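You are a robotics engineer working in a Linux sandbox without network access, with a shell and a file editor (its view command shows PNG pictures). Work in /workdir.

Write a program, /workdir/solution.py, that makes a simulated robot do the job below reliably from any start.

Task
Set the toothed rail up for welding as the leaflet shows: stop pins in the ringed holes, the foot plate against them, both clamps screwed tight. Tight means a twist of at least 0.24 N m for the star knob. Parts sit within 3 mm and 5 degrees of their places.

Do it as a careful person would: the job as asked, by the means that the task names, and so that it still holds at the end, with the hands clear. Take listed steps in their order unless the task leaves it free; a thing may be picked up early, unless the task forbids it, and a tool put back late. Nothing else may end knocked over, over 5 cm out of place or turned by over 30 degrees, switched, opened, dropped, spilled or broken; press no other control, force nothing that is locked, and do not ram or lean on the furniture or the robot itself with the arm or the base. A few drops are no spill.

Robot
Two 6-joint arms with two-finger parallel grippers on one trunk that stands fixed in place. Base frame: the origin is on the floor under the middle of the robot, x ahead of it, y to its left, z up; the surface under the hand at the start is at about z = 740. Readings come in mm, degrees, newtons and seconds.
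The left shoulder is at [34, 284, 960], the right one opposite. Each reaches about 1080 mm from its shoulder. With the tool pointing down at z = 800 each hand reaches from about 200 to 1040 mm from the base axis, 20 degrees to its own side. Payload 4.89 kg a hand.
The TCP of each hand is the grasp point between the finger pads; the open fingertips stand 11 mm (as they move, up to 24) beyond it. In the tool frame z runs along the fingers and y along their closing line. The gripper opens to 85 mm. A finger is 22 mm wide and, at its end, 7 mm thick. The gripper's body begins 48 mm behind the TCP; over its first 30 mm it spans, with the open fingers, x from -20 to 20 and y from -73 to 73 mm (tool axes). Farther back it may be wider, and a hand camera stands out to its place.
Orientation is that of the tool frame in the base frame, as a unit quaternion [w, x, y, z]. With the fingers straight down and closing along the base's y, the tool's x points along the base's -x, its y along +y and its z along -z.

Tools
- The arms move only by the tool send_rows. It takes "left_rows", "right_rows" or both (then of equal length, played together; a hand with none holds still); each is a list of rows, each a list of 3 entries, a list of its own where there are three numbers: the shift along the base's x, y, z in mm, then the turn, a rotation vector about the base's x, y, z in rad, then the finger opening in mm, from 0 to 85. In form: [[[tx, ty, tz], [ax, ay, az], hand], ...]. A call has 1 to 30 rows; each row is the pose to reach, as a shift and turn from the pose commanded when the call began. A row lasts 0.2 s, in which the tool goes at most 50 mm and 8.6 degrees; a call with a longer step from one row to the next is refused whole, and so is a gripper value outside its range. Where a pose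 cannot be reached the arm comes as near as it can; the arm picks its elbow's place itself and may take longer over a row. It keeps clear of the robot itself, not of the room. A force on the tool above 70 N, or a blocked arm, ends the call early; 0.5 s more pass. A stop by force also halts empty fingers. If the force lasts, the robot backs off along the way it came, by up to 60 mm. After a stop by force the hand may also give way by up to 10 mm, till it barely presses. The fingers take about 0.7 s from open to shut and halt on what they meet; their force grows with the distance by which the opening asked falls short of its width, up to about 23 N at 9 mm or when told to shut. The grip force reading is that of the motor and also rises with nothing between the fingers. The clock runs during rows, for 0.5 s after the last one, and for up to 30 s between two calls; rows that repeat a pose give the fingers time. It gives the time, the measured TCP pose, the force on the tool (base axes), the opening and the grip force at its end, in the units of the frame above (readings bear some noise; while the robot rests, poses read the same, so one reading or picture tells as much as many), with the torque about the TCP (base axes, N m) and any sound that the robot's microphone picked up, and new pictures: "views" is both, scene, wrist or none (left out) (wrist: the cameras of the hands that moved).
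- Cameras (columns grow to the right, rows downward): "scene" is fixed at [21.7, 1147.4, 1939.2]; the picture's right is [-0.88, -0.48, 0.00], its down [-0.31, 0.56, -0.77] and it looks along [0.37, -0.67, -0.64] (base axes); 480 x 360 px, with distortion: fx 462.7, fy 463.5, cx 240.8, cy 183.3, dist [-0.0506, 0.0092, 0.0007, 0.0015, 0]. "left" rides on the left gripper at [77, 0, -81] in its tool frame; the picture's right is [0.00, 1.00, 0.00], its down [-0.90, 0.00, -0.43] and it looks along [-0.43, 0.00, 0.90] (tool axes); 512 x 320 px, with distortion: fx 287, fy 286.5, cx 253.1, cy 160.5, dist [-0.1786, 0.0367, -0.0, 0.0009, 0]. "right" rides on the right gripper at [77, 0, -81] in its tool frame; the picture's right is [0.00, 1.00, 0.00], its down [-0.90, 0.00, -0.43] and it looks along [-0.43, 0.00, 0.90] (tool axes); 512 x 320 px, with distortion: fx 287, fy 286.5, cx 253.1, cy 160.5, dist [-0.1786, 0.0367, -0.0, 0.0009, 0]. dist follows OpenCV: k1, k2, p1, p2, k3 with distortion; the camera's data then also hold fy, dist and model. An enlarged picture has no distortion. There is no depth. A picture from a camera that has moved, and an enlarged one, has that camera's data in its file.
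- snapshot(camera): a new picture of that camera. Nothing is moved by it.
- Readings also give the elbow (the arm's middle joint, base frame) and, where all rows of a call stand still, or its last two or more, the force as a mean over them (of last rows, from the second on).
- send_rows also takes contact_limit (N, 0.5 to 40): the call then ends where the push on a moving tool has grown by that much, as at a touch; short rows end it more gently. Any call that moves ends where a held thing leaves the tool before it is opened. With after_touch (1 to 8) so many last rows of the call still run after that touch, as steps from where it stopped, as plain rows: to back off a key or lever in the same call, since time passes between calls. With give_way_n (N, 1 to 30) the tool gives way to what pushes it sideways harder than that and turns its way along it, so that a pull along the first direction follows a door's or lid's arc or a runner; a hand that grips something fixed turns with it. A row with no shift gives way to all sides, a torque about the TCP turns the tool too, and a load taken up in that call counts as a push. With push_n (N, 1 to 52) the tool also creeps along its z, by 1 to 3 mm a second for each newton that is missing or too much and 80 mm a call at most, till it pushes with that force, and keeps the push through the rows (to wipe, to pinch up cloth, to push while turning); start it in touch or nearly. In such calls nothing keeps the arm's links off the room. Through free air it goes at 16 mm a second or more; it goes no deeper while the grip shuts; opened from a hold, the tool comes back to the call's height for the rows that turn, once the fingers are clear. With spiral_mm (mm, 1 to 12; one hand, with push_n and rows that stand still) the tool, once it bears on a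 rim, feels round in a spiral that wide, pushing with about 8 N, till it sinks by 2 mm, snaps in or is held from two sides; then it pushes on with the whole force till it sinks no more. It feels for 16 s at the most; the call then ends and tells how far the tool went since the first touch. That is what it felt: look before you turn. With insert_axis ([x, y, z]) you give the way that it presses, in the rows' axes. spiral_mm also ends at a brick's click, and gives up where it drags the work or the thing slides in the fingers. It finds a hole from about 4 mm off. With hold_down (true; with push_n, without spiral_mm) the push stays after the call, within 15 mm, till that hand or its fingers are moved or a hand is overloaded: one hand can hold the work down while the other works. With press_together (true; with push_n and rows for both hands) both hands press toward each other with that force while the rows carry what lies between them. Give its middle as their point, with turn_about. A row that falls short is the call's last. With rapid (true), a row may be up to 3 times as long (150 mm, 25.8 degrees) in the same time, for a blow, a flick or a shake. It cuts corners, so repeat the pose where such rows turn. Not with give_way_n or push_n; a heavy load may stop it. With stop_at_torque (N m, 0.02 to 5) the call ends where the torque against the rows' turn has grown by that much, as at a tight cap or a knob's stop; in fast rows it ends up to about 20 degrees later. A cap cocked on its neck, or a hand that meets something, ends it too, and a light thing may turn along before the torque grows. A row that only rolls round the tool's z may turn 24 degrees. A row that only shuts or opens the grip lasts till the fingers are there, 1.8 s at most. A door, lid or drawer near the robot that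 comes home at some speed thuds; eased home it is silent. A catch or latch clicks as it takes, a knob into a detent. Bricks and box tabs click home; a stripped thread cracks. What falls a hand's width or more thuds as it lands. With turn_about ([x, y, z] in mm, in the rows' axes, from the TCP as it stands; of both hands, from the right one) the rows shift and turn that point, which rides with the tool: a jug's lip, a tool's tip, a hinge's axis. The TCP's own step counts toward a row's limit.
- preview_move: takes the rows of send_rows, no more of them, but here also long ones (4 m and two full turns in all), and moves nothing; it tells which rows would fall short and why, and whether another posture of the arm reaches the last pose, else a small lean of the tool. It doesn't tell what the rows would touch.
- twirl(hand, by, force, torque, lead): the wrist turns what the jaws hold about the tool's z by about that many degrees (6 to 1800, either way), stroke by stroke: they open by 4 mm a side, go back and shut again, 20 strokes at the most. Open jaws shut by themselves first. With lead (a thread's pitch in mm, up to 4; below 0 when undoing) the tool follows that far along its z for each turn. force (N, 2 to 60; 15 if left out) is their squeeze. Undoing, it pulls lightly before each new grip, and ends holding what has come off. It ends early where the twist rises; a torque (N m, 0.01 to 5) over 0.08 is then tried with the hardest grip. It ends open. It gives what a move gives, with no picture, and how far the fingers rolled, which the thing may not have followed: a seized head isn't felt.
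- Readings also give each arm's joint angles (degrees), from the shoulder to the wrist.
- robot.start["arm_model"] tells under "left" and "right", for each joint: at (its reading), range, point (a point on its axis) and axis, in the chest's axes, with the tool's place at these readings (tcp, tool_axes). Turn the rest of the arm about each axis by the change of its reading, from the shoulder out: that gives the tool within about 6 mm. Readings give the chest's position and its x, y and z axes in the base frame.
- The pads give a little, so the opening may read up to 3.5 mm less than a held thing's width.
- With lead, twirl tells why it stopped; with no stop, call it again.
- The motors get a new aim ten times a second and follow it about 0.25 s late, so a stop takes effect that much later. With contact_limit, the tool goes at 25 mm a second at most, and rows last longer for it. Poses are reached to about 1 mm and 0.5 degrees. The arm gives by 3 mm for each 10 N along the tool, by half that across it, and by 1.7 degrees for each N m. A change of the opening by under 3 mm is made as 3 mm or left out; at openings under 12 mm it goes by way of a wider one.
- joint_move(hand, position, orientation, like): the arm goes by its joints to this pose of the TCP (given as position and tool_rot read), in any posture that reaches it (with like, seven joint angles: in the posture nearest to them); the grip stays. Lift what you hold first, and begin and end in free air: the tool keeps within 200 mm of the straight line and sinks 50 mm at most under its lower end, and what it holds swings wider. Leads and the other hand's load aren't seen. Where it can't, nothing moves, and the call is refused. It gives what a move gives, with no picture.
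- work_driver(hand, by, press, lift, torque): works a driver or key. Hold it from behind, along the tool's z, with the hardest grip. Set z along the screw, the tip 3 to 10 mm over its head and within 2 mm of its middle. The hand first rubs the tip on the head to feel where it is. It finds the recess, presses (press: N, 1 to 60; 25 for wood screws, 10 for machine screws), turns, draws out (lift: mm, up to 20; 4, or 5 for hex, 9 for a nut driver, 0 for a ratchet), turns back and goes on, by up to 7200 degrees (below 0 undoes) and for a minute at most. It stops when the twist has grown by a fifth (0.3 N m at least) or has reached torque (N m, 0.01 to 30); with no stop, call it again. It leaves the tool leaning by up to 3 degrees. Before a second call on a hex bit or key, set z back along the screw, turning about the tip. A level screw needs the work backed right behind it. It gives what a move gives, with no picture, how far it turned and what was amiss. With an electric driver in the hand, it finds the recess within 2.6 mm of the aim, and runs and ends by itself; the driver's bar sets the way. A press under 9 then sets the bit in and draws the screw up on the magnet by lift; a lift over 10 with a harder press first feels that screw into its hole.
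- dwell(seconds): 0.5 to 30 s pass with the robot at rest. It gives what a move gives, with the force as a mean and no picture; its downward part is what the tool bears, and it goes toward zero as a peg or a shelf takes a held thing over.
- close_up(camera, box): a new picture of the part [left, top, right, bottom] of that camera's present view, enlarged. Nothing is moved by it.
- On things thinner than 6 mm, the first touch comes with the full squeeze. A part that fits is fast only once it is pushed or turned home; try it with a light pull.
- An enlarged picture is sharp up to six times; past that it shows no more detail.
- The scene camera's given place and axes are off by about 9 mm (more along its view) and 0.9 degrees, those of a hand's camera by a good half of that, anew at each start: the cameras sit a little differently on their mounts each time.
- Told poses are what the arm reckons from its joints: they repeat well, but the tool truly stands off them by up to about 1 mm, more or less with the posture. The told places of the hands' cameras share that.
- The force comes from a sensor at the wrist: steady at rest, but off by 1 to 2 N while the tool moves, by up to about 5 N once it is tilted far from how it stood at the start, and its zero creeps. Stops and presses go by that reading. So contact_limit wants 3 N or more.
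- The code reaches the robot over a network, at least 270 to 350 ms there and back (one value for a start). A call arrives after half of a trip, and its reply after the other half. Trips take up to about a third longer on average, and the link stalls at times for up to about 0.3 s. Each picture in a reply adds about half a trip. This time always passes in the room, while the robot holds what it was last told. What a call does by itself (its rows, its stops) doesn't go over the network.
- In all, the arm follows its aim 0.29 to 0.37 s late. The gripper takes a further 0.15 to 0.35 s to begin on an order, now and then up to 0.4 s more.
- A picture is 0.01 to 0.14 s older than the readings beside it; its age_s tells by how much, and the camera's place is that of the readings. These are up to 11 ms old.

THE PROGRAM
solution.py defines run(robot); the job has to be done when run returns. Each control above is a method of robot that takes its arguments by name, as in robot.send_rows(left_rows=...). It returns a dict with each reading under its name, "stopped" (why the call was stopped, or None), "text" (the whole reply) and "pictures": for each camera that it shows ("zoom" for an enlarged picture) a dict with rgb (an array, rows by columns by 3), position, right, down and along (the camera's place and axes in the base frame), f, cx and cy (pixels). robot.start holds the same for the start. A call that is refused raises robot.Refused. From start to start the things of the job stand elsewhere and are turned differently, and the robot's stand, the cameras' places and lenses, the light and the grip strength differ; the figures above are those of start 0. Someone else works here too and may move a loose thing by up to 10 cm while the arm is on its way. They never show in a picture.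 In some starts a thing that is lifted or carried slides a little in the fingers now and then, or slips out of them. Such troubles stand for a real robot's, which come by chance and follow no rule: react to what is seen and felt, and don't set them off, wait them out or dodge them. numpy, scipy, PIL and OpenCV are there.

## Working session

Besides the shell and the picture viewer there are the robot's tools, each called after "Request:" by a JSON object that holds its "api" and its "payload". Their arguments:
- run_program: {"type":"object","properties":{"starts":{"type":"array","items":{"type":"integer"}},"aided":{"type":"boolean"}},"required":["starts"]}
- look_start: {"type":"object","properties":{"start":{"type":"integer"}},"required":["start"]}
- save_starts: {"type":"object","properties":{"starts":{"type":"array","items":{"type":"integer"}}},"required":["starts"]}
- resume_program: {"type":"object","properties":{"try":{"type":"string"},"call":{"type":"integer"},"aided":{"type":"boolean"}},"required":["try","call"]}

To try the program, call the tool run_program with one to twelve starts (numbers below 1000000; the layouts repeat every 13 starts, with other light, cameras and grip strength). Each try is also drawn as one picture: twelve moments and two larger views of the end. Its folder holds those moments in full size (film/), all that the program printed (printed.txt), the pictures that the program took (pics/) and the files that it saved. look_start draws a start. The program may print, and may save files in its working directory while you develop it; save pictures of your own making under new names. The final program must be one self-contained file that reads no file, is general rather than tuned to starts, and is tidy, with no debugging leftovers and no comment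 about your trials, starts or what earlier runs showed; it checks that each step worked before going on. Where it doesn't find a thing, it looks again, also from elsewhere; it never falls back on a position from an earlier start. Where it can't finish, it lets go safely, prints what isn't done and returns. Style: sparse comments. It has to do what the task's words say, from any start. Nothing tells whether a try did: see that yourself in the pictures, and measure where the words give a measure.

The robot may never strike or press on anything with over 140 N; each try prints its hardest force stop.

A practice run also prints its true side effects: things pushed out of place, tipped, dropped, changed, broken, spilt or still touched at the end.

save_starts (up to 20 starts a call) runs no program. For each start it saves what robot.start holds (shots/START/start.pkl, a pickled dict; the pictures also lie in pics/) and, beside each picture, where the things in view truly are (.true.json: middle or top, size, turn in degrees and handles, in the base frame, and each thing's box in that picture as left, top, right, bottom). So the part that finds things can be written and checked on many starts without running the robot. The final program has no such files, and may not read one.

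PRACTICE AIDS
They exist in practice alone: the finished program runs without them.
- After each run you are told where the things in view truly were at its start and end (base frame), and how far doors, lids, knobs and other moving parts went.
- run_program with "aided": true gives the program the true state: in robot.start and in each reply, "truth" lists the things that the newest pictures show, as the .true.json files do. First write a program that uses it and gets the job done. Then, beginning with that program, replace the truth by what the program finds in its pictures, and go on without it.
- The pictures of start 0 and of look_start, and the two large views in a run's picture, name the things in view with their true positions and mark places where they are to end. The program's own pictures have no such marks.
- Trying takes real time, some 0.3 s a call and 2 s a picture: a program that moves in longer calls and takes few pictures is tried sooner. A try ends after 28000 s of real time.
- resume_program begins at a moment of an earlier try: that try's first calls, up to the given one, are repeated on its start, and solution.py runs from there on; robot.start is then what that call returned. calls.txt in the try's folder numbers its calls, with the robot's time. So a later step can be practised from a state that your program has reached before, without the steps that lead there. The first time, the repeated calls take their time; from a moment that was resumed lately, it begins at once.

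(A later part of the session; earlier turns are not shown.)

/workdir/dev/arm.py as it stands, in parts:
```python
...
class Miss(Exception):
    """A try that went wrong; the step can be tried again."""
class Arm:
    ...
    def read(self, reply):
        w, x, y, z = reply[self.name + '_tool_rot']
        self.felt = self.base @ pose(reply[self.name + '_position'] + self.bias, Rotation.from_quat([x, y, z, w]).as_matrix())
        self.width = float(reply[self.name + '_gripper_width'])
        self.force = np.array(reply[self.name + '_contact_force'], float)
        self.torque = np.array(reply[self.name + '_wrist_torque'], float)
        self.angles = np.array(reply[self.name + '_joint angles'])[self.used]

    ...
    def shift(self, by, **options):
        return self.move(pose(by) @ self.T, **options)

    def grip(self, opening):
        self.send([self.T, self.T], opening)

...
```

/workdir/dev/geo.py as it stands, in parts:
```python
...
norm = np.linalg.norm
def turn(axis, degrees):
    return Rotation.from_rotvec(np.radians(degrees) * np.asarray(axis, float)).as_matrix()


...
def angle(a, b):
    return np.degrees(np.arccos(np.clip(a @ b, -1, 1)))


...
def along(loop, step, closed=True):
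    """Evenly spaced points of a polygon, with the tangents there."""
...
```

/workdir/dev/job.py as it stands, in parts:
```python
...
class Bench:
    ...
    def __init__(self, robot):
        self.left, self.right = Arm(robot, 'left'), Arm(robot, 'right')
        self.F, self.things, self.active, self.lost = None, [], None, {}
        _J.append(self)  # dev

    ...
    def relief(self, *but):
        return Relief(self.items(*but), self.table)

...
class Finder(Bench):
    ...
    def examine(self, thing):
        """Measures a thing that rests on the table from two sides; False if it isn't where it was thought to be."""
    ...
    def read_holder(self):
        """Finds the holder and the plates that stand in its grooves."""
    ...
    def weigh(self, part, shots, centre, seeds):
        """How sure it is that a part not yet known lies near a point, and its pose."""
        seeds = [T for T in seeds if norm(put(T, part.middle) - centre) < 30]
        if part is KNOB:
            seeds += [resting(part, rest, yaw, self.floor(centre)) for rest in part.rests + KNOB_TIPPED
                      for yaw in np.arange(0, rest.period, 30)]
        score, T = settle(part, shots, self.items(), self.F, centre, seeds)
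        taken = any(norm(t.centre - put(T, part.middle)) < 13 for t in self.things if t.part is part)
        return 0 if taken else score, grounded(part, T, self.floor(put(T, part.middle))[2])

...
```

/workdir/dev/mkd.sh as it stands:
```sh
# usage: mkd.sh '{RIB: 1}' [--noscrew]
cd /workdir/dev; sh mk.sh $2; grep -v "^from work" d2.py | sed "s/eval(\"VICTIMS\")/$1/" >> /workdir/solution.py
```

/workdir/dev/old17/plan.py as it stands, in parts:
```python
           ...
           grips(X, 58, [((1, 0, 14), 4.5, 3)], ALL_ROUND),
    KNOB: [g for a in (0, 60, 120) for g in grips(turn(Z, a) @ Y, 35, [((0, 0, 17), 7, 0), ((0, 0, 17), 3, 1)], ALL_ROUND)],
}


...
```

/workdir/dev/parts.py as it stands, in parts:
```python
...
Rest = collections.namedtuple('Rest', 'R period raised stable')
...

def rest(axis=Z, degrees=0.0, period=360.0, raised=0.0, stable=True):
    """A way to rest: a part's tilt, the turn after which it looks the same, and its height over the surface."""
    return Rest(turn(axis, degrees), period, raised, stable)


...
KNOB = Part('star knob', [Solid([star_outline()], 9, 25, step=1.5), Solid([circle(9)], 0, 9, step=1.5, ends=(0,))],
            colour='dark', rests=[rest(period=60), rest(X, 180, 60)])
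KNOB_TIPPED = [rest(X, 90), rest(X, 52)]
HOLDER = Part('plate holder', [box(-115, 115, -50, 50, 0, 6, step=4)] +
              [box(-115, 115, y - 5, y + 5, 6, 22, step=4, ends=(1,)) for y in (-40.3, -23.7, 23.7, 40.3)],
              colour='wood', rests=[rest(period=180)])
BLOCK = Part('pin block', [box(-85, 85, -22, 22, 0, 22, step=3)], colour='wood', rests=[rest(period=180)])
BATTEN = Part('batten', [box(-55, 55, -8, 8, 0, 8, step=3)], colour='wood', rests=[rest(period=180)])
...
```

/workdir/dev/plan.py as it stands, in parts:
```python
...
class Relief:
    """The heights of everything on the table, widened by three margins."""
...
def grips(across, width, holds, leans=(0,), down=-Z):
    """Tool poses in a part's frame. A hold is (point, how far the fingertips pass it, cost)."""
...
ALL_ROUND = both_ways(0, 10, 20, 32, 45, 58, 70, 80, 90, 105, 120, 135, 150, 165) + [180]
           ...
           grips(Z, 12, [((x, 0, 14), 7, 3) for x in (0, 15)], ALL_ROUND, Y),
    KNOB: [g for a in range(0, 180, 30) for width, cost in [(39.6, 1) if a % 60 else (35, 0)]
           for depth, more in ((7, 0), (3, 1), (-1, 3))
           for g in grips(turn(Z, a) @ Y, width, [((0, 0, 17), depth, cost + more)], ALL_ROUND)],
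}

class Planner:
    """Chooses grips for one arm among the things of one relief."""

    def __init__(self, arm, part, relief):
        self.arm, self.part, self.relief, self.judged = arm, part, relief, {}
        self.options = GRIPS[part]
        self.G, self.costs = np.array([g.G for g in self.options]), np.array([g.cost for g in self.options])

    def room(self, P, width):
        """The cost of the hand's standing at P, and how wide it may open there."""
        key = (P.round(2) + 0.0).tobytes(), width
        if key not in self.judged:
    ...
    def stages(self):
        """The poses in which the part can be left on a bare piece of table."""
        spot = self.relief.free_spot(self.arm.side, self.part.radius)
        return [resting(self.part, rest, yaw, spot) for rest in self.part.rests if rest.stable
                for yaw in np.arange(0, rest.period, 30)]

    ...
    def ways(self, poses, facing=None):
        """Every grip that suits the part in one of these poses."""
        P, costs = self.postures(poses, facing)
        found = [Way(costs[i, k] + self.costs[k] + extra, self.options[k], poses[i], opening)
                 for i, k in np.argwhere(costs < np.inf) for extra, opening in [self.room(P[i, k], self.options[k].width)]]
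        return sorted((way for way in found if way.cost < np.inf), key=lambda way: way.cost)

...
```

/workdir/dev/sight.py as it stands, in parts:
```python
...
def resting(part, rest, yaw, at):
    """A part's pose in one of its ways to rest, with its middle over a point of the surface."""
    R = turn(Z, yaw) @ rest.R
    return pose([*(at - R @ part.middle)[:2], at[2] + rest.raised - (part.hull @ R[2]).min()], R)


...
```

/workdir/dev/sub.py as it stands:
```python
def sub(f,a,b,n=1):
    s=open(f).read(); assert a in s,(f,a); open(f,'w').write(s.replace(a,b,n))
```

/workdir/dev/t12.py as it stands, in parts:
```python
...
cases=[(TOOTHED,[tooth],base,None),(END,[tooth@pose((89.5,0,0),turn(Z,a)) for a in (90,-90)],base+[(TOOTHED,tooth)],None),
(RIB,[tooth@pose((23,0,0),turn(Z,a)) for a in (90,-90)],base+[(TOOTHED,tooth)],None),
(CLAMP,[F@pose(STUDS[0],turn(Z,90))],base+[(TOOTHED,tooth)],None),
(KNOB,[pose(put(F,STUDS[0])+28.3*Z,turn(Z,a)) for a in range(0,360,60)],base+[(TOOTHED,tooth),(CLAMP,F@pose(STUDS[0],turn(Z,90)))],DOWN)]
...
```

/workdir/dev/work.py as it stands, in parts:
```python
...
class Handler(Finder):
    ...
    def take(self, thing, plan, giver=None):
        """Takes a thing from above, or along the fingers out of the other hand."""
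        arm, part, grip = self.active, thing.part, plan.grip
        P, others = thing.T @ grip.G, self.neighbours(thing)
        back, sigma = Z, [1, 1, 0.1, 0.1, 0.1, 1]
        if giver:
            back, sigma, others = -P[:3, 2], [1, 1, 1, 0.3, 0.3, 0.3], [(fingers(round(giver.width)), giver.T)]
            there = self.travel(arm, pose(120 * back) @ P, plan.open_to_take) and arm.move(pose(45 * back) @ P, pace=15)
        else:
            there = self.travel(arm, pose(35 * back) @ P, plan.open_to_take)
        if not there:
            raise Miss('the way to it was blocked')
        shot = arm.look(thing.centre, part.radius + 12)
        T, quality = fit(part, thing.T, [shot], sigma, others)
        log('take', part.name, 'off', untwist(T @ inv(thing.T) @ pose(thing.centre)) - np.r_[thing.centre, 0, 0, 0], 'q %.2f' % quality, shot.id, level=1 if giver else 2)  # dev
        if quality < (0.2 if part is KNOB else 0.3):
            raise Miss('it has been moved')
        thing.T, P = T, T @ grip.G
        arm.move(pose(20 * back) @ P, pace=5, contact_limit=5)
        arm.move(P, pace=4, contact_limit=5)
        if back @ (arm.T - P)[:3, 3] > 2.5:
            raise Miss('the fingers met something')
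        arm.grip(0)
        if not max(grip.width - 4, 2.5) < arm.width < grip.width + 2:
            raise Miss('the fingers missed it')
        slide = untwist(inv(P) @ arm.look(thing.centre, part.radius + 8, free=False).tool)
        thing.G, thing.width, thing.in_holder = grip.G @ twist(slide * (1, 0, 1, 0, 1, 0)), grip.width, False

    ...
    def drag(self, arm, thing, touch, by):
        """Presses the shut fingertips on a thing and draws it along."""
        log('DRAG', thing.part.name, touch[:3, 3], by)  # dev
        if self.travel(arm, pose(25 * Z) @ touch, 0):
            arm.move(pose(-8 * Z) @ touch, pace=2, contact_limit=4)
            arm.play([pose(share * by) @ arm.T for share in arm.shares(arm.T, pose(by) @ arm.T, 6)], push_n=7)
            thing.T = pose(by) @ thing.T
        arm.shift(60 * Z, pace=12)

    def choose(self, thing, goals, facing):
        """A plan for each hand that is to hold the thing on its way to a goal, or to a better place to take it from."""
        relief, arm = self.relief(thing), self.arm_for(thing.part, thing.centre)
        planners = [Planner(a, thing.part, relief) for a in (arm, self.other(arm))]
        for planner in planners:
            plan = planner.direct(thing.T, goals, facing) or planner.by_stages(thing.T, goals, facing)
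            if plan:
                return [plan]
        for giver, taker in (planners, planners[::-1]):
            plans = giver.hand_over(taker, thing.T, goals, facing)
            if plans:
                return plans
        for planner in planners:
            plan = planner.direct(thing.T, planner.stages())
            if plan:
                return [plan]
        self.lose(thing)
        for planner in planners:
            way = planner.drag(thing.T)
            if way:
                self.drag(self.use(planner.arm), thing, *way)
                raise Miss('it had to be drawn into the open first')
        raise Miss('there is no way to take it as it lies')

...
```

```bash
cd /workdir/dev; python3 - <<'EOF'
from sub import sub
sub('plan.py','''    KNOB: [g for a in range(0, 180, 30) for width, cost in [(39.6, 1) if a % 60 else (35, 0)]
           for depth, more in ((7, 0), (3, 1), (-1, 3))
           for g in grips(turn(Z, a) @ Y, width, [((0, 0, 17), depth, cost + more)], ALL_ROUND)],
''','''    KNOB: [g for a in (0, 60, 120) for g in grips(
        turn(Z, a) @ Y, 35, [((0, 0, 17), depth, cost) for depth, cost in ((7, 0), (3, 1), (-1, 3))], ALL_ROUND)],
''')
sub('plan.py','''    """Chooses grips for one arm among the things of one relief."""

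    def __init__(self, arm, part, relief):''','''    """Chooses grips for one arm among the things of one relief. Grips that have failed cost more."""

    def __init__(self, arm, part, relief, failed=()):''')
sub('plan.py','''        self.G, self.costs = np.array([g.G for g in self.options]), np.array([g.cost for g in self.options])
''','''        self.G = np.array([g.G for g in self.options])
        self.costs = np.array([g.cost + 1.5 * sum(g is f for f in failed) for g in self.options])
''')
sub('work.py','Planner(a, thing.part, relief) for a','Planner(a, thing.part, relief, self.failed) for a')
sub('job.py','self.F, self.things, self.active, self.lost = None, [], None, {}','self.F, self.things, self.active, self.lost, self.failed = None, [], None, {}, []')
sub('work.py','''        if quality < (0.2 if part is KNOB else 0.3):
            raise Miss('it has been moved')
        thing.T, P = T, T @ grip.G
''','''        if quality >= (0.2 if part is KNOB else 0.3):
            thing.T, P = T, T @ grip.G
        elif not giver:
            raise Miss('it has been moved')
''')
sub('work.py','''        if back @ (arm.T - P)[:3, 3] > 2.5:
            raise Miss('the fingers met something')
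        arm.grip(0)
        if not max(grip.width - 4, 2.5) < arm.width < grip.width + 2:
            raise Miss('the fingers missed it')
''','''        if back @ (arm.T - P)[:3, 3] < 2.5:
            arm.grip(0)
        if not max(grip.width - 4, 2.5) < arm.width < grip.width + 2:
            self.failed.append(grip)
            raise Miss('the fingers did not get hold of it')
''')
sub('work.py','''        arm.shift(60 * Z, pace=12)

''','''        arm.shift(60 * Z, pace=12)
        for near in [t for t in self.things if norm(t.centre - thing.centre) < t.part.radius + thing.part.radius + norm(by)]:
            if near.part is HOLDER:
                self.read_holder()
            elif near.part in (BLOCK, BATTEN):
                self.examine(near)

''')
sub('work.py','"""Presses the shut fingertips on a thing and draws it along."""','"""Presses the shut fingertips on a thing, draws it along, and looks where its neighbours are then."""')
EOF
cat t12.py | head -40
```

```text
from dv import *
from plan import *
import time
# offline check of the hand-over planner
class R: pass
r=R(); r.start=pickle.load(open(sorted(glob.glob('/workdir/shots/*/start.pkl'))[0],'rb'))
from arm import Arm
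L,Rr=Arm(r,'left'),Arm(r,'right')
F=pose((690,0,776.6),turn(Z,-90))
foot=F@pose(FOOT_PLACE)
base=[(FIXTURE,F)]+[(STUD,F@pose(s)) for s in STUDS]+[(PIN,F@pose(s)) for s in RINGS]+[(FOOT,foot)]
tooth=foot@pose(8*Z)
cases=[(TOOTHED,[tooth],base,None),(END,[tooth@pose((89.5,0,0),turn(Z,a)) for a in (90,-90)],base+[(TOOTHED,tooth)],None),
(RIB,[tooth@pose((23,0,0),turn(Z,a)) for a in (90,-90)],base+[(TOOTHED,tooth)],None),
(CLAMP,[F@pose(STUDS[0],turn(Z,90))],base+[(TOOTHED,tooth)],None),
(KNOB,[pose(put(F,STUDS[0])+28.3*Z,turn(Z,a)) for a in range(0,360,60)],base+[(TOOTHED,tooth),(CLAMP,F@pose(STUDS[0],turn(Z,90)))],DOWN)]
for part,goals,things,facing in cases:
    rel=Relief(things,740)
    for rs in part.rests+(KNOB_TIPPED if part is KNOB else []):
        for yaw in (10,100):
            T=resting(part,rs,yaw,np.array([640,300,740.]))
            t=time.time()
            a,b=Planner(L,part,rel),Planner(Rr,part,rel)
            p=a.direct(T,goals,facing); how='direct'
            if not p: p=a.by_stages(T,goals,facing); how='stage'
            P=[p]
            if not p: P=a.hand_over(b,T,goals,facing); how='hand'
            print(part.name,'%.0f'%angle(rs.R[2],Z),yaw,how,'%.1fs'%(time.time()-t),P and [('%.1f'%p.cost,untwist(p.grip.G).round(),p.grip.width) for p in P])
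```

```bash
cd /workdir/dev; python3 t12.py | grep "knob\|None" | cut -c1-170; sed -n 1,40p /workdir/runs/027_start59/printed.txt | grep -v "^  search" | cut -c1-120 | head -26
```

```text
star knob 0 10 direct 0.0s [('0.0', array([  0.,   0.,  33.,   0., 180.,   0.]), 35)]
star knob 0 100 direct 0.0s [('0.0', array([  0.,   0.,  33., 156.,  90.,   0.]), 35)]
star knob 180 10 hand 0.6s None
star knob 180 100 hand 0.8s None
star knob 90 10 stage 0.1s [('10.5', array([  10.,   18.,   30.,   63., -109.,   35.]), 35)]
star knob 90 100 stage 0.1s [('10.6', array([  10.,   18.,   30.,   63., -109.,   35.]), 35)]
star knob 52 10 direct 0.0s [('7.5', array([  0.,   0.,  41.,  90., 156.,   0.]), 35)]
star knob 52 100 direct 0.0s [('6.0', array([  0.,   0.,  41., 156.,  90.,   0.]), 35)]
DROP toothed plate
  LOST it slipped out of the fingers [643.  89. 866.] from [680. 177. 776.] 70
toothed plate: it slipped out of the fingers; trying again.
  found 0.86 [666.5 154.6 795.7] tilt 3
plan end plate True left 2.1 [  0.     0.    47.61 127.28 127.28   0.  ] 48 (60, 60)
DROP end plate
  LOST it slipped out of the fingers [592. -70. 894.] from [610.  98. 781.] 97
end plate: it slipped out of the fingers; trying again.
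  found 0.75 [771.6 -51.8 742.3] tilt 90
DRAG end plate [771.6  -51.81 769.27] [-18.12  67.61   0.  ]
end plate: it had to be drawn into the open first; trying again.
  found 0.92 [753.7  14.7 742.3] tilt 90
plan end plate True left 5.2 [  0.   -14.47  28.5    0.   127.28 127.28] 71 (83, 79)
plan end plate True right 5.2 [   0.      0.     41.61  127.28 -127.28    0.  ] 48 (60, 60)
take end plate off [ 0.01 -0.45 -0.13  0.01  0.02 -0.02] q 0.91 124
DROP clamp
  LOST it slipped out of the fingers [ 545. -220.  831.] from [ 555. -403.  749.] 174
clamp 2: it slipped out of the fingers; trying again.
  found 0.98 [ 562.6 -297.7  746.6] tilt 9
DROP star knob
  LOST it slipped out of the fingers [ 586. -168.  881.] from [ 824. -365.  752.] 225
star knob 2: it slipped out of the fingers; trying again.
  found 0.70 [ 611.9 -268.5  752.3] tilt 180
plan star knob True right 8.6 [  14.62    8.44    0.12   57.99   15.54 -140.  ] 39.6 (51.6, 47.6)
plan star knob True left 8.6 [  0.     0.    33.42  90.   155.88   0.  ] 35 (47, 47)
  LOST the fingers missed it [ 612. -268.  752.] from [ 612. -269.  752.] 238
```

```bash
cd /workdir/dev; cat geo.py
```

```text
import collections
import contextlib
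import functools
import itertools

import cv2
import numpy as np
from scipy.ndimage import gaussian_filter, gaussian_filter1d, label
from scipy.spatial import ConvexHull, cKDTree
from scipy.spatial.transform import Rotation

X, Y, Z = np.eye(3)
inv = np.linalg.inv
norm = np.linalg.norm


def turn(axis, degrees):
    return Rotation.from_rotvec(np.radians(degrees) * np.asarray(axis, float)).as_matrix()


def pose(p=(0, 0, 0), R=None):
    T = np.eye(4)
    T[:3, 3] = p
    if R is not None:
        T[:3, :3] = R
    return T


def twist(v):
    """Pose from a shift in mm and a rotation vector in degrees."""
    return pose(v[:3], Rotation.from_rotvec(np.radians(v[3:])).as_matrix())


def untwist(T):
    return np.r_[T[:3, 3], np.degrees(Rotation.from_matrix(T[:3, :3]).as_rotvec())]


def put(T, P):
    return np.asarray(P, float) @ T[:3, :3].T + T[:3, 3]


def unit(v):
    return v / np.maximum(norm(v, axis=-1, keepdims=True), 1e-9)


def swing(a, b, share=1.0):
    """The least rotation that takes direction a to b, or a share of it."""
    axis = np.cross(a, b)
    return turn(unit(axis), share * np.degrees(np.arctan2(norm(axis), a @ b)))


def angle(a, b):
    return np.degrees(np.arccos(np.clip(a @ b, -1, 1)))


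def heading(v):
    return float(np.degrees(np.arctan2(v[1], v[0])))


def wrap(degrees, period=360.0):
    return (degrees + period / 2) % period - period / 2


def circle(radius, centre=(0, 0), n=36):
    a = np.arange(n) * 2 * np.pi / n
    return np.c_[np.cos(a), np.sin(a)] * radius + centre


def rect(x0, x1, y0, y1):
    return np.array([[x0, y0], [x1, y0], [x1, y1], [x0, y1]], float)


DOWN = np.diag([-1.0, 1.0, -1.0])
MOUNT = pose((77, 0, -81.5), turn(Z, 90) @ turn(X, -25.5))


class Shot:
    """One picture of a hand camera, placed in the world by that arm's calibration."""

    def __init__(self, pic, fix, base, width, table=None):
        self.rgb = np.asarray(pic['rgb'])[:, :, :3].astype(np.float32)
        self.tone = 10 * np.sqrt(self.rgb + 8)
        axes = np.stack([pic['right'], pic['down'], pic['along']], 1).astype(float)
        self.told = pose(pic['position'], Rotation.from_matrix(axes).as_matrix())
        self.f = np.array([pic['f'], pic.get('fy', pic['f'])], float)
        self.c = np.array([pic['cx'], pic['cy']], float) - 0.5
        self.dist = np.asarray(pic.get('dist', np.zeros(5)), float)
        self.size = np.array(self.rgb.shape[1::-1])
        self.width, self.table, self.colours = width, table, None
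        self.correct(fix, base)

    def correct(self, fix, base):
        self.T = base @ self.told @ fix
        self.tool = base @ self.told @ inv(MOUNT)
        self.eye = self.T[:3, 3]
        self.screens = [(fingers(round(self.width)), self.tool)]

    def pixel(self, Q):
        """Pixels of points given in the camera's frame."""
        z = np.maximum(Q[..., 2], 1e-3)
        x, y = np.clip(Q[..., 0] / z, -2.5, 2.5), np.clip(Q[..., 1] / z, -2.5, 2.5)
        k1, k2, p1, p2, k3 = self.dist
        r2 = x * x + y * y
        k = 1 + r2 * (k1 + r2 * (k2 + r2 * k3))
        u = x * k + 2 * p1 * x * y + p2 * (r2 + 2 * x * x)
        v = y * k + 2 * p2 * x * y + p1 * (r2 + 2 * y * y)
        return np.stack([u, v], -1) * self.f + self.c

    def project(self, P):
        return self.pixel(put(inv(self.T), P))

    def ray(self, uv):
        K = np.array([[self.f[0], 0, self.c[0]], [0, self.f[1], self.c[1]], [0, 0, 1]])
        xy = cv2.undistortPointsIter(np.asarray(uv, float).reshape(-1, 1, 2), K, self.dist, None, None,
                                     (cv2.TERM_CRITERIA_COUNT, 20, 0))[:, 0]
        return np.c_[xy, np.ones(len(xy))] @ self.T[:3, :3].T

    def at_height(self, uv, z):
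        d = self.ray(uv)
        return self.eye + d * ((z - self.eye[2]) / np.minimum(d[:, 2], -1e-3))[:, None]

    def inside(self, uv, margin=0):
        return np.all((uv >= margin) & (uv <= self.size - 1 - margin), axis=-1)

    def sample(self, uv, image=None):
        image = self.rgb if image is None else image
        flat = np.asarray(uv, np.float32).reshape(-1, 2)
        grid = np.resize(flat, (len(flat) // 1024 + 1, 1024, 2))
        out = cv2.remap(image, grid, None, cv2.INTER_LINEAR, borderMode=cv2.BORDER_REPLICATE)
        return out.reshape((-1,) + image.shape[2:])[:len(flat)].reshape(uv.shape[:-1] + image.shape[2:])


def along(loop, step, closed=True):
    """Evenly spaced points of a polygon, with the tangents there."""
    a = loop if closed else loop[:-1]
    d = (np.roll(loop, -1, 0) - loop)[:len(a)]
    length = norm(d, axis=1)
    ends = np.cumsum(length)
    n = max(int(ends[-1] / step), 2)
    s = (np.arange(n) + 0.5) * ends[-1] / n
    i = np.searchsorted(ends, s)
    t = d[i] / length[i, None]
    return a[i] + t * (s - ends[i] + length[i])[:, None], t


class Solid:
    """An outline with holes, extruded from z0 to z1 in its own frame."""
    CELL = 0.25

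    def __init__(self, loops, z0, z1, frame=None, step=2.0, ends=(0, 1)):
        self.loops, self.z, self.step = [np.asarray(l, float) for l in loops], (z0, z1), step
        self.frame = np.eye(4) if frame is None else frame
        self.low = self.loops[0].min(0) - 1
        size = ((self.loops[0].max(0) + 1 - self.low) / self.CELL).astype(int)
        mask = np.zeros(size[::-1], np.uint8)
        for k, loop in enumerate(self.loops):
            cv2.fillPoly(mask, [np.round((loop - self.low) / self.CELL * 8).astype(np.int32)], int(k == 0), shift=3)
        self.mask = cv2.erode(mask, np.ones((3, 3), np.uint8)).astype(bool)
        first = self.loops[0]
        self.outline = np.vstack([np.linspace(a, b, int(norm(b - a) / 25) + 1, endpoint=False)
                                  for a, b in zip(first, np.roll(first, -1, 0))])
        rims = [along(loop, step) for loop in self.loops]
        p, t = np.vstack([r[0] for r in rims]), np.vstack([r[1] for r in rims])
        self.rim = [(np.c_[p, np.full(len(p), self.z[e])], np.c_[t, np.zeros(len(p))]) for e in ends]

    def skin(self):
        """Points all over the surface."""
        face = np.argwhere(self.mask[::6, ::6])[:, ::-1] * 6 * self.CELL + self.low
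        line = along(self.loops[0], 1.0)[0]
        layers = [(face, z) for z in self.z] + [(line, z) for z in np.linspace(*self.z, int(self.z[1] - self.z[0]) + 2)]
        return put(self.frame, np.vstack([np.c_[p, np.full(len(p), z)] for p, z in layers]))

    def facets(self):
        """Points of the surface with their outward normals: many on the sides, few on the ends."""
        face = np.argwhere(self.mask[14::28, 14::28])[:, ::-1] * 28 * self.CELL + self.low + 3.5
        found = [(np.c_[face, np.full(len(face), z)], np.tile(side * Z, (len(face), 1))) for z, side in zip(self.z, (-1, 1))]
        levels = np.linspace(*self.z, 2 * int((self.z[1] - self.z[0]) / 8) + 3)[1::2]
        for (k, loop), z in itertools.product(enumerate(self.loops), levels):
            p, t = along(loop, 2.5)
            found.append((np.c_[p, np.full(len(p), z)], np.c_[t[:, 1], -t[:, 0], np.zeros(len(p))] * (-1 if k else 1)))
        return np.hstack([put(self.frame, np.vstack([f[0] for f in found])), np.vstack([f[1] for f in found]) @ self.frame[:3, :3].T])

    def hides(self, P, eye):
        back = inv(self.frame)
        P, eye = put(back, P), put(back, eye)
        d = eye - P
        low = np.r_[self.low + 1, self.z[0] + 0.2]
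        high = np.r_[self.loops[0].max(0), self.z[1] - 0.2]
        safe = np.where(np.abs(d) < 1e-9, 1e-9, d)
        a, b = (low - P) / safe, (high - P) / safe
        t0, t1 = np.maximum(np.minimum(a, b).max(1), 0), np.minimum(np.maximum(a, b).min(1), 1)
        hit = np.flatnonzero(t1 > t0)
        t = t0[hit, None] + (t1 - t0)[hit, None] * np.linspace(0.01, 0.99, 14)
        ij = np.round((P[hit, None, :2] + t[..., None] * d[hit, None, :2] - self.low) / self.CELL).astype(int)
        ij = np.clip(ij, 0, np.array(self.mask.shape[::-1]) - 1)
        out = np.zeros(len(P), bool)
        out[hit] = self.mask[ij[..., 1], ij[..., 0]].any(1)
        return out

    def edges(self, eye):
        """Rims, sharp corners and the outline of round sides, as points and tangents."""
        eye = put(inv(self.frame), eye)
        found = list(self.rim)
        n = max(int((self.z[1] - self.z[0]) / self.step), 1)
        zs = self.z[0] + (np.arange(n) + 0.5) * (self.z[1] - self.z[0]) / n
        for loop in self.loops:
            after = unit(np.roll(loop, -1, 0) - loop)
            before, sight = np.roll(after, 1, 0), eye[:2] - loop
            sides = [t[:, 0] * sight[:, 1] - t[:, 1] * sight[:, 0] for t in (before, after)]
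            corners = loop[((after * before).sum(1) < 0.85) | (sides[0] * sides[1] < 0)]
            P = np.c_[np.repeat(corners, n, 0), np.tile(zs, len(corners))]
            found.append((P, np.tile(Z, (len(P), 1))))
        return put(self.frame, np.vstack([f[0] for f in found])), np.vstack([f[1] for f in found]) @ self.frame[:3, :3].T


class Part:
    """Solids, plus marks: closed lines (loop, z) that only show."""

    def __init__(self, name, solids, marks=(), step=2.0, colour='grey', rests=()):
        self.name, self.solids, self.colour, self.rests = name, solids, colour, rests
        self.family = 'grey' if colour in ('steel', 'dark') else colour
        self.marks = [(np.c_[p, np.full(len(p), z)], np.c_[t, np.zeros(len(p))])
                      for loop, z in marks for p, t in [along(loop, step)]]
        self.hull = np.vstack([put(s.frame, np.c_[s.loops[0], np.full(len(s.loops[0]), z)])
                               for s in solids for z in s.z])
        self.middle = (self.hull.min(0) + self.hull.max(0)) / 2
        self.radius = norm(self.hull - self.middle, axis=1).max()
        self.volume = sum(s.mask.sum() * s.CELL ** 2 * (s.z[1] - s.z[0]) for s in solids)

    def skin(self):
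        return np.vstack([s.skin() for s in self.solids])

    def tree(self):
        return cKDTree(self.skin)

    def hides(self, T, P, eye):
        back = inv(T)
        P, eye = put(back, P), put(back, eye)
        return np.any([s.hides(P, eye) for s in self.solids], axis=0)

    def visible(self, T, shot, others=(), margin=3):
        """The edges that a shot shows, in the part's frame."""
        found = [s.edges(put(inv(T), shot.eye)) for s in self.solids] + self.marks
        P, t = np.vstack([f[0] for f in found]), np.vstack([f[1] for f in found])
        W = put(T, P)
        keep = shot.inside(shot.project(W), margin)
        keep &= np.abs((unit(W - shot.eye) * (t @ T[:3, :3].T)).sum(1)) < 0.97
        for part, place in [(self, T), *shot.screens, *others]:
            if keep.any():
                keep[keep] = ~part.hides(place, W[keep], shot.eye)
        return P[keep], t[keep]


def normals(shot, W, t):
    uv = shot.project(W)
    d = unit(shot.project(W + 0.1 * t) - uv)
    return uv, np.stack([-d[:, 1], d[:, 0]], 1)


def profiles(shot, uv, n, reach):
    """Edge strength across each edge point, every half pixel."""
    s = np.arange(-reach - 2, reach + 2.01, 0.5)
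    line = uv[:, None] + s[:, None] * n[:, None]
    t = np.stack([n[:, 1], -n[:, 0]], 1)[:, None]
    tone = sum(shot.sample(line + k * t, shot.tone) for k in (-1.2, 0, 1.2)) / 3
    return s, 2 * norm(gaussian_filter1d(tone, 1.3, axis=1, order=1, mode='nearest'), axis=2)


def match(shot, uv, n, reach):
    """Offset of the likeliest edge along each normal, and its weight."""
    s, g = profiles(shot, uv, n, reach)
    mid = g[:, 1:-1]
    peak = (mid >= g[:, :-2]) & (mid > g[:, 2:]) & (np.abs(s[1:-1]) <= reach)
    merit = peak * np.sqrt(mid) * np.exp(-0.5 * (s[1:-1] / (0.6 * reach)) ** 2)
    k, rows = merit.argmax(1) + 1, np.arange(len(uv))
    a, b, c = g[rows, k - 1], g[rows, k], g[rows, k + 1]
    offset = s[k] + 0.25 * (a - c) / np.minimum(a - 2 * b + c, -1e-6)
    return offset, np.clip((b - 2.0) / 6.0, 0, 1) * (merit.max(1) > 0)


def solve(residual, weight, sigma, scale, start=None, rounds=4):
    """Robust Gauss-Newton; sigma is each parameter's prior spread about zero."""
    x = np.zeros(len(sigma)) if start is None else start.copy()
    free = np.flatnonzero(sigma)
    r = residual(x)
    J = np.stack([(residual(x + 1e-3 * np.eye(len(x))[k]) - r) / 1e-3 for k in free], 1)
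    prior = 1 / np.asarray(sigma, float)[free] ** 2
    step = np.zeros(len(free))
    for _ in range(rounds):
        w = weight / (1 + ((r + J @ step) / scale) ** 2) ** 2 / scale ** 2
        step = -np.linalg.solve(J.T @ (J * w[:, None]) + np.diag(prior), J.T @ (w * r) + prior * x[free])
    x[free] += step
    return x


def tip(width):
    """How far the fingertips stand beyond the TCP at an opening."""
    return np.sqrt(57.0 ** 2 - (width / 2 - 5.5) ** 2) - 32.3


def box(x0, x1, y0, y1, z0, z1, **options):
    return Solid([rect(x0, x1, y0, y1)], z0, z1, **options)


def finger_boxes(width):
    h, e = width / 2, tip(width)
    half = [(11, h, h + 7, e - 38, e), (11, h + 5, h + 14, e - 46, e - 6), (14, h + 3, h + 32, e - 58, e - 43),
            (14, h + 3, (h + 32 + max(68, h + 33)) / 2, e - 72, e - 56), (20, 8, max(68, h + 33), -95, e - 70)]
    return [(-x, x, *sorted((side * y0, side * y1)), z0, z1) for x, y0, y1, z0, z1 in half for side in (-1, 1)]


@functools.lru_cache(None)
def fingers(width):
    """The fingers, a little too large, as something that hides the view."""
    return Part('fingers', [box(x0 - 1.5, x1 + 1.5, y0 - 0.8, y1 + 0.8, z0, z1 + 1.5, step=50)
                            for x0, x1, y0, y1, z0, z1 in finger_boxes(width)[:6]])


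@functools.lru_cache(None)
def hand_points(width):
    """Points all over the hand and wrist, in the tool's frame."""
    rest = [(-20, 20, -45, 45, -100, -48), (-38, 38, -38, 38, -200, -98), (62, 100, -22, 22, -120, -80),
            (-57, -32, -20, 20, -124, -84), (-60, 60, -60, 60, -300, -190)]
    points = []
    for k, b in enumerate(finger_boxes(width) + rest):
        step = 2.5 if k < 4 else 6 if k < 14 else 20
        b = np.array(b) + (k >= 4) * np.tile([-2, 2], 3)
        G = np.stack(np.meshgrid(*[np.linspace(b[i], b[i + 1], int((b[i + 1] - b[i]) / step) + 2)
                                   for i in (0, 2, 4)]), -1).reshape(-1, 3)
        points.append(G[((G == b[::2]) | (G == b[1::2])).any(1)])
    return np.vstack(points)
```

```bash
cd /workdir/dev; python3 - <<'EOF'
from sub import sub
sub('geo.py','''    """Solids, plus marks: closed lines (loop, z) that only show."""

    def __init__(self, name, solids, marks=(), step=2.0, colour='grey', rests=()):
        self.name, self.solids, self.colour, self.rests = name, solids, colour, rests
''','''    """Solids, plus marks: closed lines (loop, z) that only show. `tipped` are its rarer ways to rest."""

    def __init__(self, name, solids, marks=(), step=2.0, colour='grey', rests=(), tipped=()):
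        self.name, self.solids, self.colour, self.rests, self.tipped = name, solids, colour, rests, tipped
''')
sub('parts.py','''rest(X, 180, 60)])
KNOB_TIPPED = [rest(X, 90), rest(X, 52)]
''','''rest(X, 180, 60)], tipped=[rest(X, 90), rest(X, 52, stable=False)])
''')
sub('job.py','part.rests + KNOB_TIPPED','part.rests + part.tipped')
sub('plan.py','for rest in self.part.rests if rest.stable','for rest in [*self.part.rests, *self.part.tipped] if rest.stable')
sub('t12.py','part.rests+(KNOB_TIPPED if part is KNOB else [])','[*part.rests,*part.tipped]')
EOF
python3 t12.py | grep "knob\|None" | cut -c1-170
```

```text
star knob 0 10 direct 0.0s [('0.0', array([  0.,   0.,  33.,   0., 180.,   0.]), 35)]
star knob 0 100 direct 0.0s [('0.0', array([  0.,   0.,  33., 156.,  90.,   0.]), 35)]
star knob 180 10 hand 0.9s None
star knob 180 100 hand 1.1s None
star knob 90 10 stage 0.1s [('10.5', array([  10.,   18.,   30.,   63., -109.,   35.]), 35)]
star knob 90 100 stage 0.1s [('10.6', array([  10.,   18.,   30.,   63., -109.,   35.]), 35)]
star knob 52 10 direct 0.0s [('7.5', array([  0.,   0.,  41.,  90., 156.,   0.]), 35)]
star knob 52 100 direct 0.0s [('6.0', array([  0.,   0.,  41., 156.,  90.,   0.]), 35)]
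```

```bash
cd /workdir/dev; cat > t18.py <<'EOF'
exec(open('t12.py').read().split('for part,goals')[0])
part,goals,things,facing=cases[-1]
rel=Relief(things,740); a=Planner(L,part,rel)
T=resting(part,part.rests[1],10,np.array([640,300,740.]))
show=lambda W:[(round(w.cost,1),round(angle(w.grip.G[:3,2],-Z)),w.grip.cost) for w in W]
print(sorted(set(show(a.ways([T])))))
S=[s for s in a.stages() if abs(s[2,2])<.1]
print(len(S),sorted(set((b,c) for _,b,c in show(a.ways(S)))))
EOF
python3 t18.py; grep -n "def resting" -A8 sight.py
```

```text
[(np.float64(0.0), 180, 0), (np.float64(0.1), 180, 0), (np.float64(0.2), 180, 0), (np.float64(1.0), 180, 1), (np.float64(1.1), 180, 1), (np.float64(1.2), 180, 1), (np.float64(1.3), 165, 1), (np.float64(1.5), 165, 1), (np.float64(3.0), 180, 3), (np.float64(3.1), 180, 3), (np.float64(3.2), 180, 3), (np.float64(3.3), 165, 3), (np.float64(3.5), 165, 3), (np.float64(4.0), 150, 3), (np.float64(4.1), 150, 3), (np.float64(4.2), 150, 3), (np.float64(5.3), 135, 3), (np.float64(5.5), 135, 3), (np.float64(6.9), 135, 3)]
12 [(58, 3), (70, 3), (80, 1), (80, 3), (90, 1), (90, 3), (105, 3), (120, 3)]
70:def resting(part, rest, yaw, at):
71-    """A part's pose in one of its ways to rest, with its middle over a point of the surface."""
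72-    R = turn(Z, yaw) @ rest.R
73-    return pose([*(at - R @ part.middle)[:2], at[2] + rest.raised - (part.hull @ R[2]).min()], R)
74-
75-
76-def guesses(part, shot, image, at, keep):
77-    """The likeliest poses of a part near a point of the surface."""
78-    found = []
```

```bash
cd /workdir/dev; python3 - <<'EOF'
from sub import sub
sub('parts.py','''def rest(axis=Z, degrees=0.0, period=360.0, raised=0.0, stable=True):''','''def rest(axis=Z, degrees=0.0, period=360.0, raised=0.0, stable=True, spin=0.0):''')
sub('parts.py','Rest(turn(axis, degrees), period','Rest(turn(axis, degrees) @ turn(Z, spin), period')
sub('parts.py',''', tipped=[rest(X, 90), rest(X, 52, stable=False)])''',''',
            tipped=[rest(X, 90), rest(X, 90, spin=30), rest(X, 52, stable=False)])''')
EOF
python3 t12.py | grep "knob\|None" | cut -c1-170;  sh mkd.sh '{KNOB: 0.8, PIN: 0.3, FOOT: 0.5, CLAMP: 0.5}' --noscrew
```

```text
star knob 0 10 direct 0.0s [('0.0', array([  0.,   0.,  33.,   0., 180.,   0.]), 35)]
star knob 0 100 direct 0.0s [('0.0', array([  0.,   0.,  33., 156.,  90.,   0.]), 35)]
star knob 180 10 stage 0.5s [('7.6', array([   9.,   15.,   -0.,   47.,   27., -113.]), 35)]
star knob 180 100 stage 0.5s [('7.5', array([   9.,   15.,   -0.,   47.,   27., -113.]), 35)]
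star knob 90 10 stage 0.1s [('10.5', array([  10.,   18.,   30.,   63., -109.,   35.]), 35)]
star knob 90 100 stage 0.1s [('10.6', array([  10.,   18.,   30.,   63., -109.,   35.]), 35)]
star knob 90 10 stage 0.0s [('4.8', array([  6.,  10.,  29., 129.,  74., -53.]), 35)]
star knob 90 100 stage 0.0s [('4.7', array([  6.,  10.,  29., 129.,  74., -53.]), 35)]
star knob 52 10 direct 0.0s [('7.5', array([  0.,   0.,  41.,  90., 156.,   0.]), 35)]
star knob 52 100 direct 0.0s [('6.0', array([  0.,   0.,  41., 156.,  90.,   0.]), 35)]
1980 /workdir/solution.py
```

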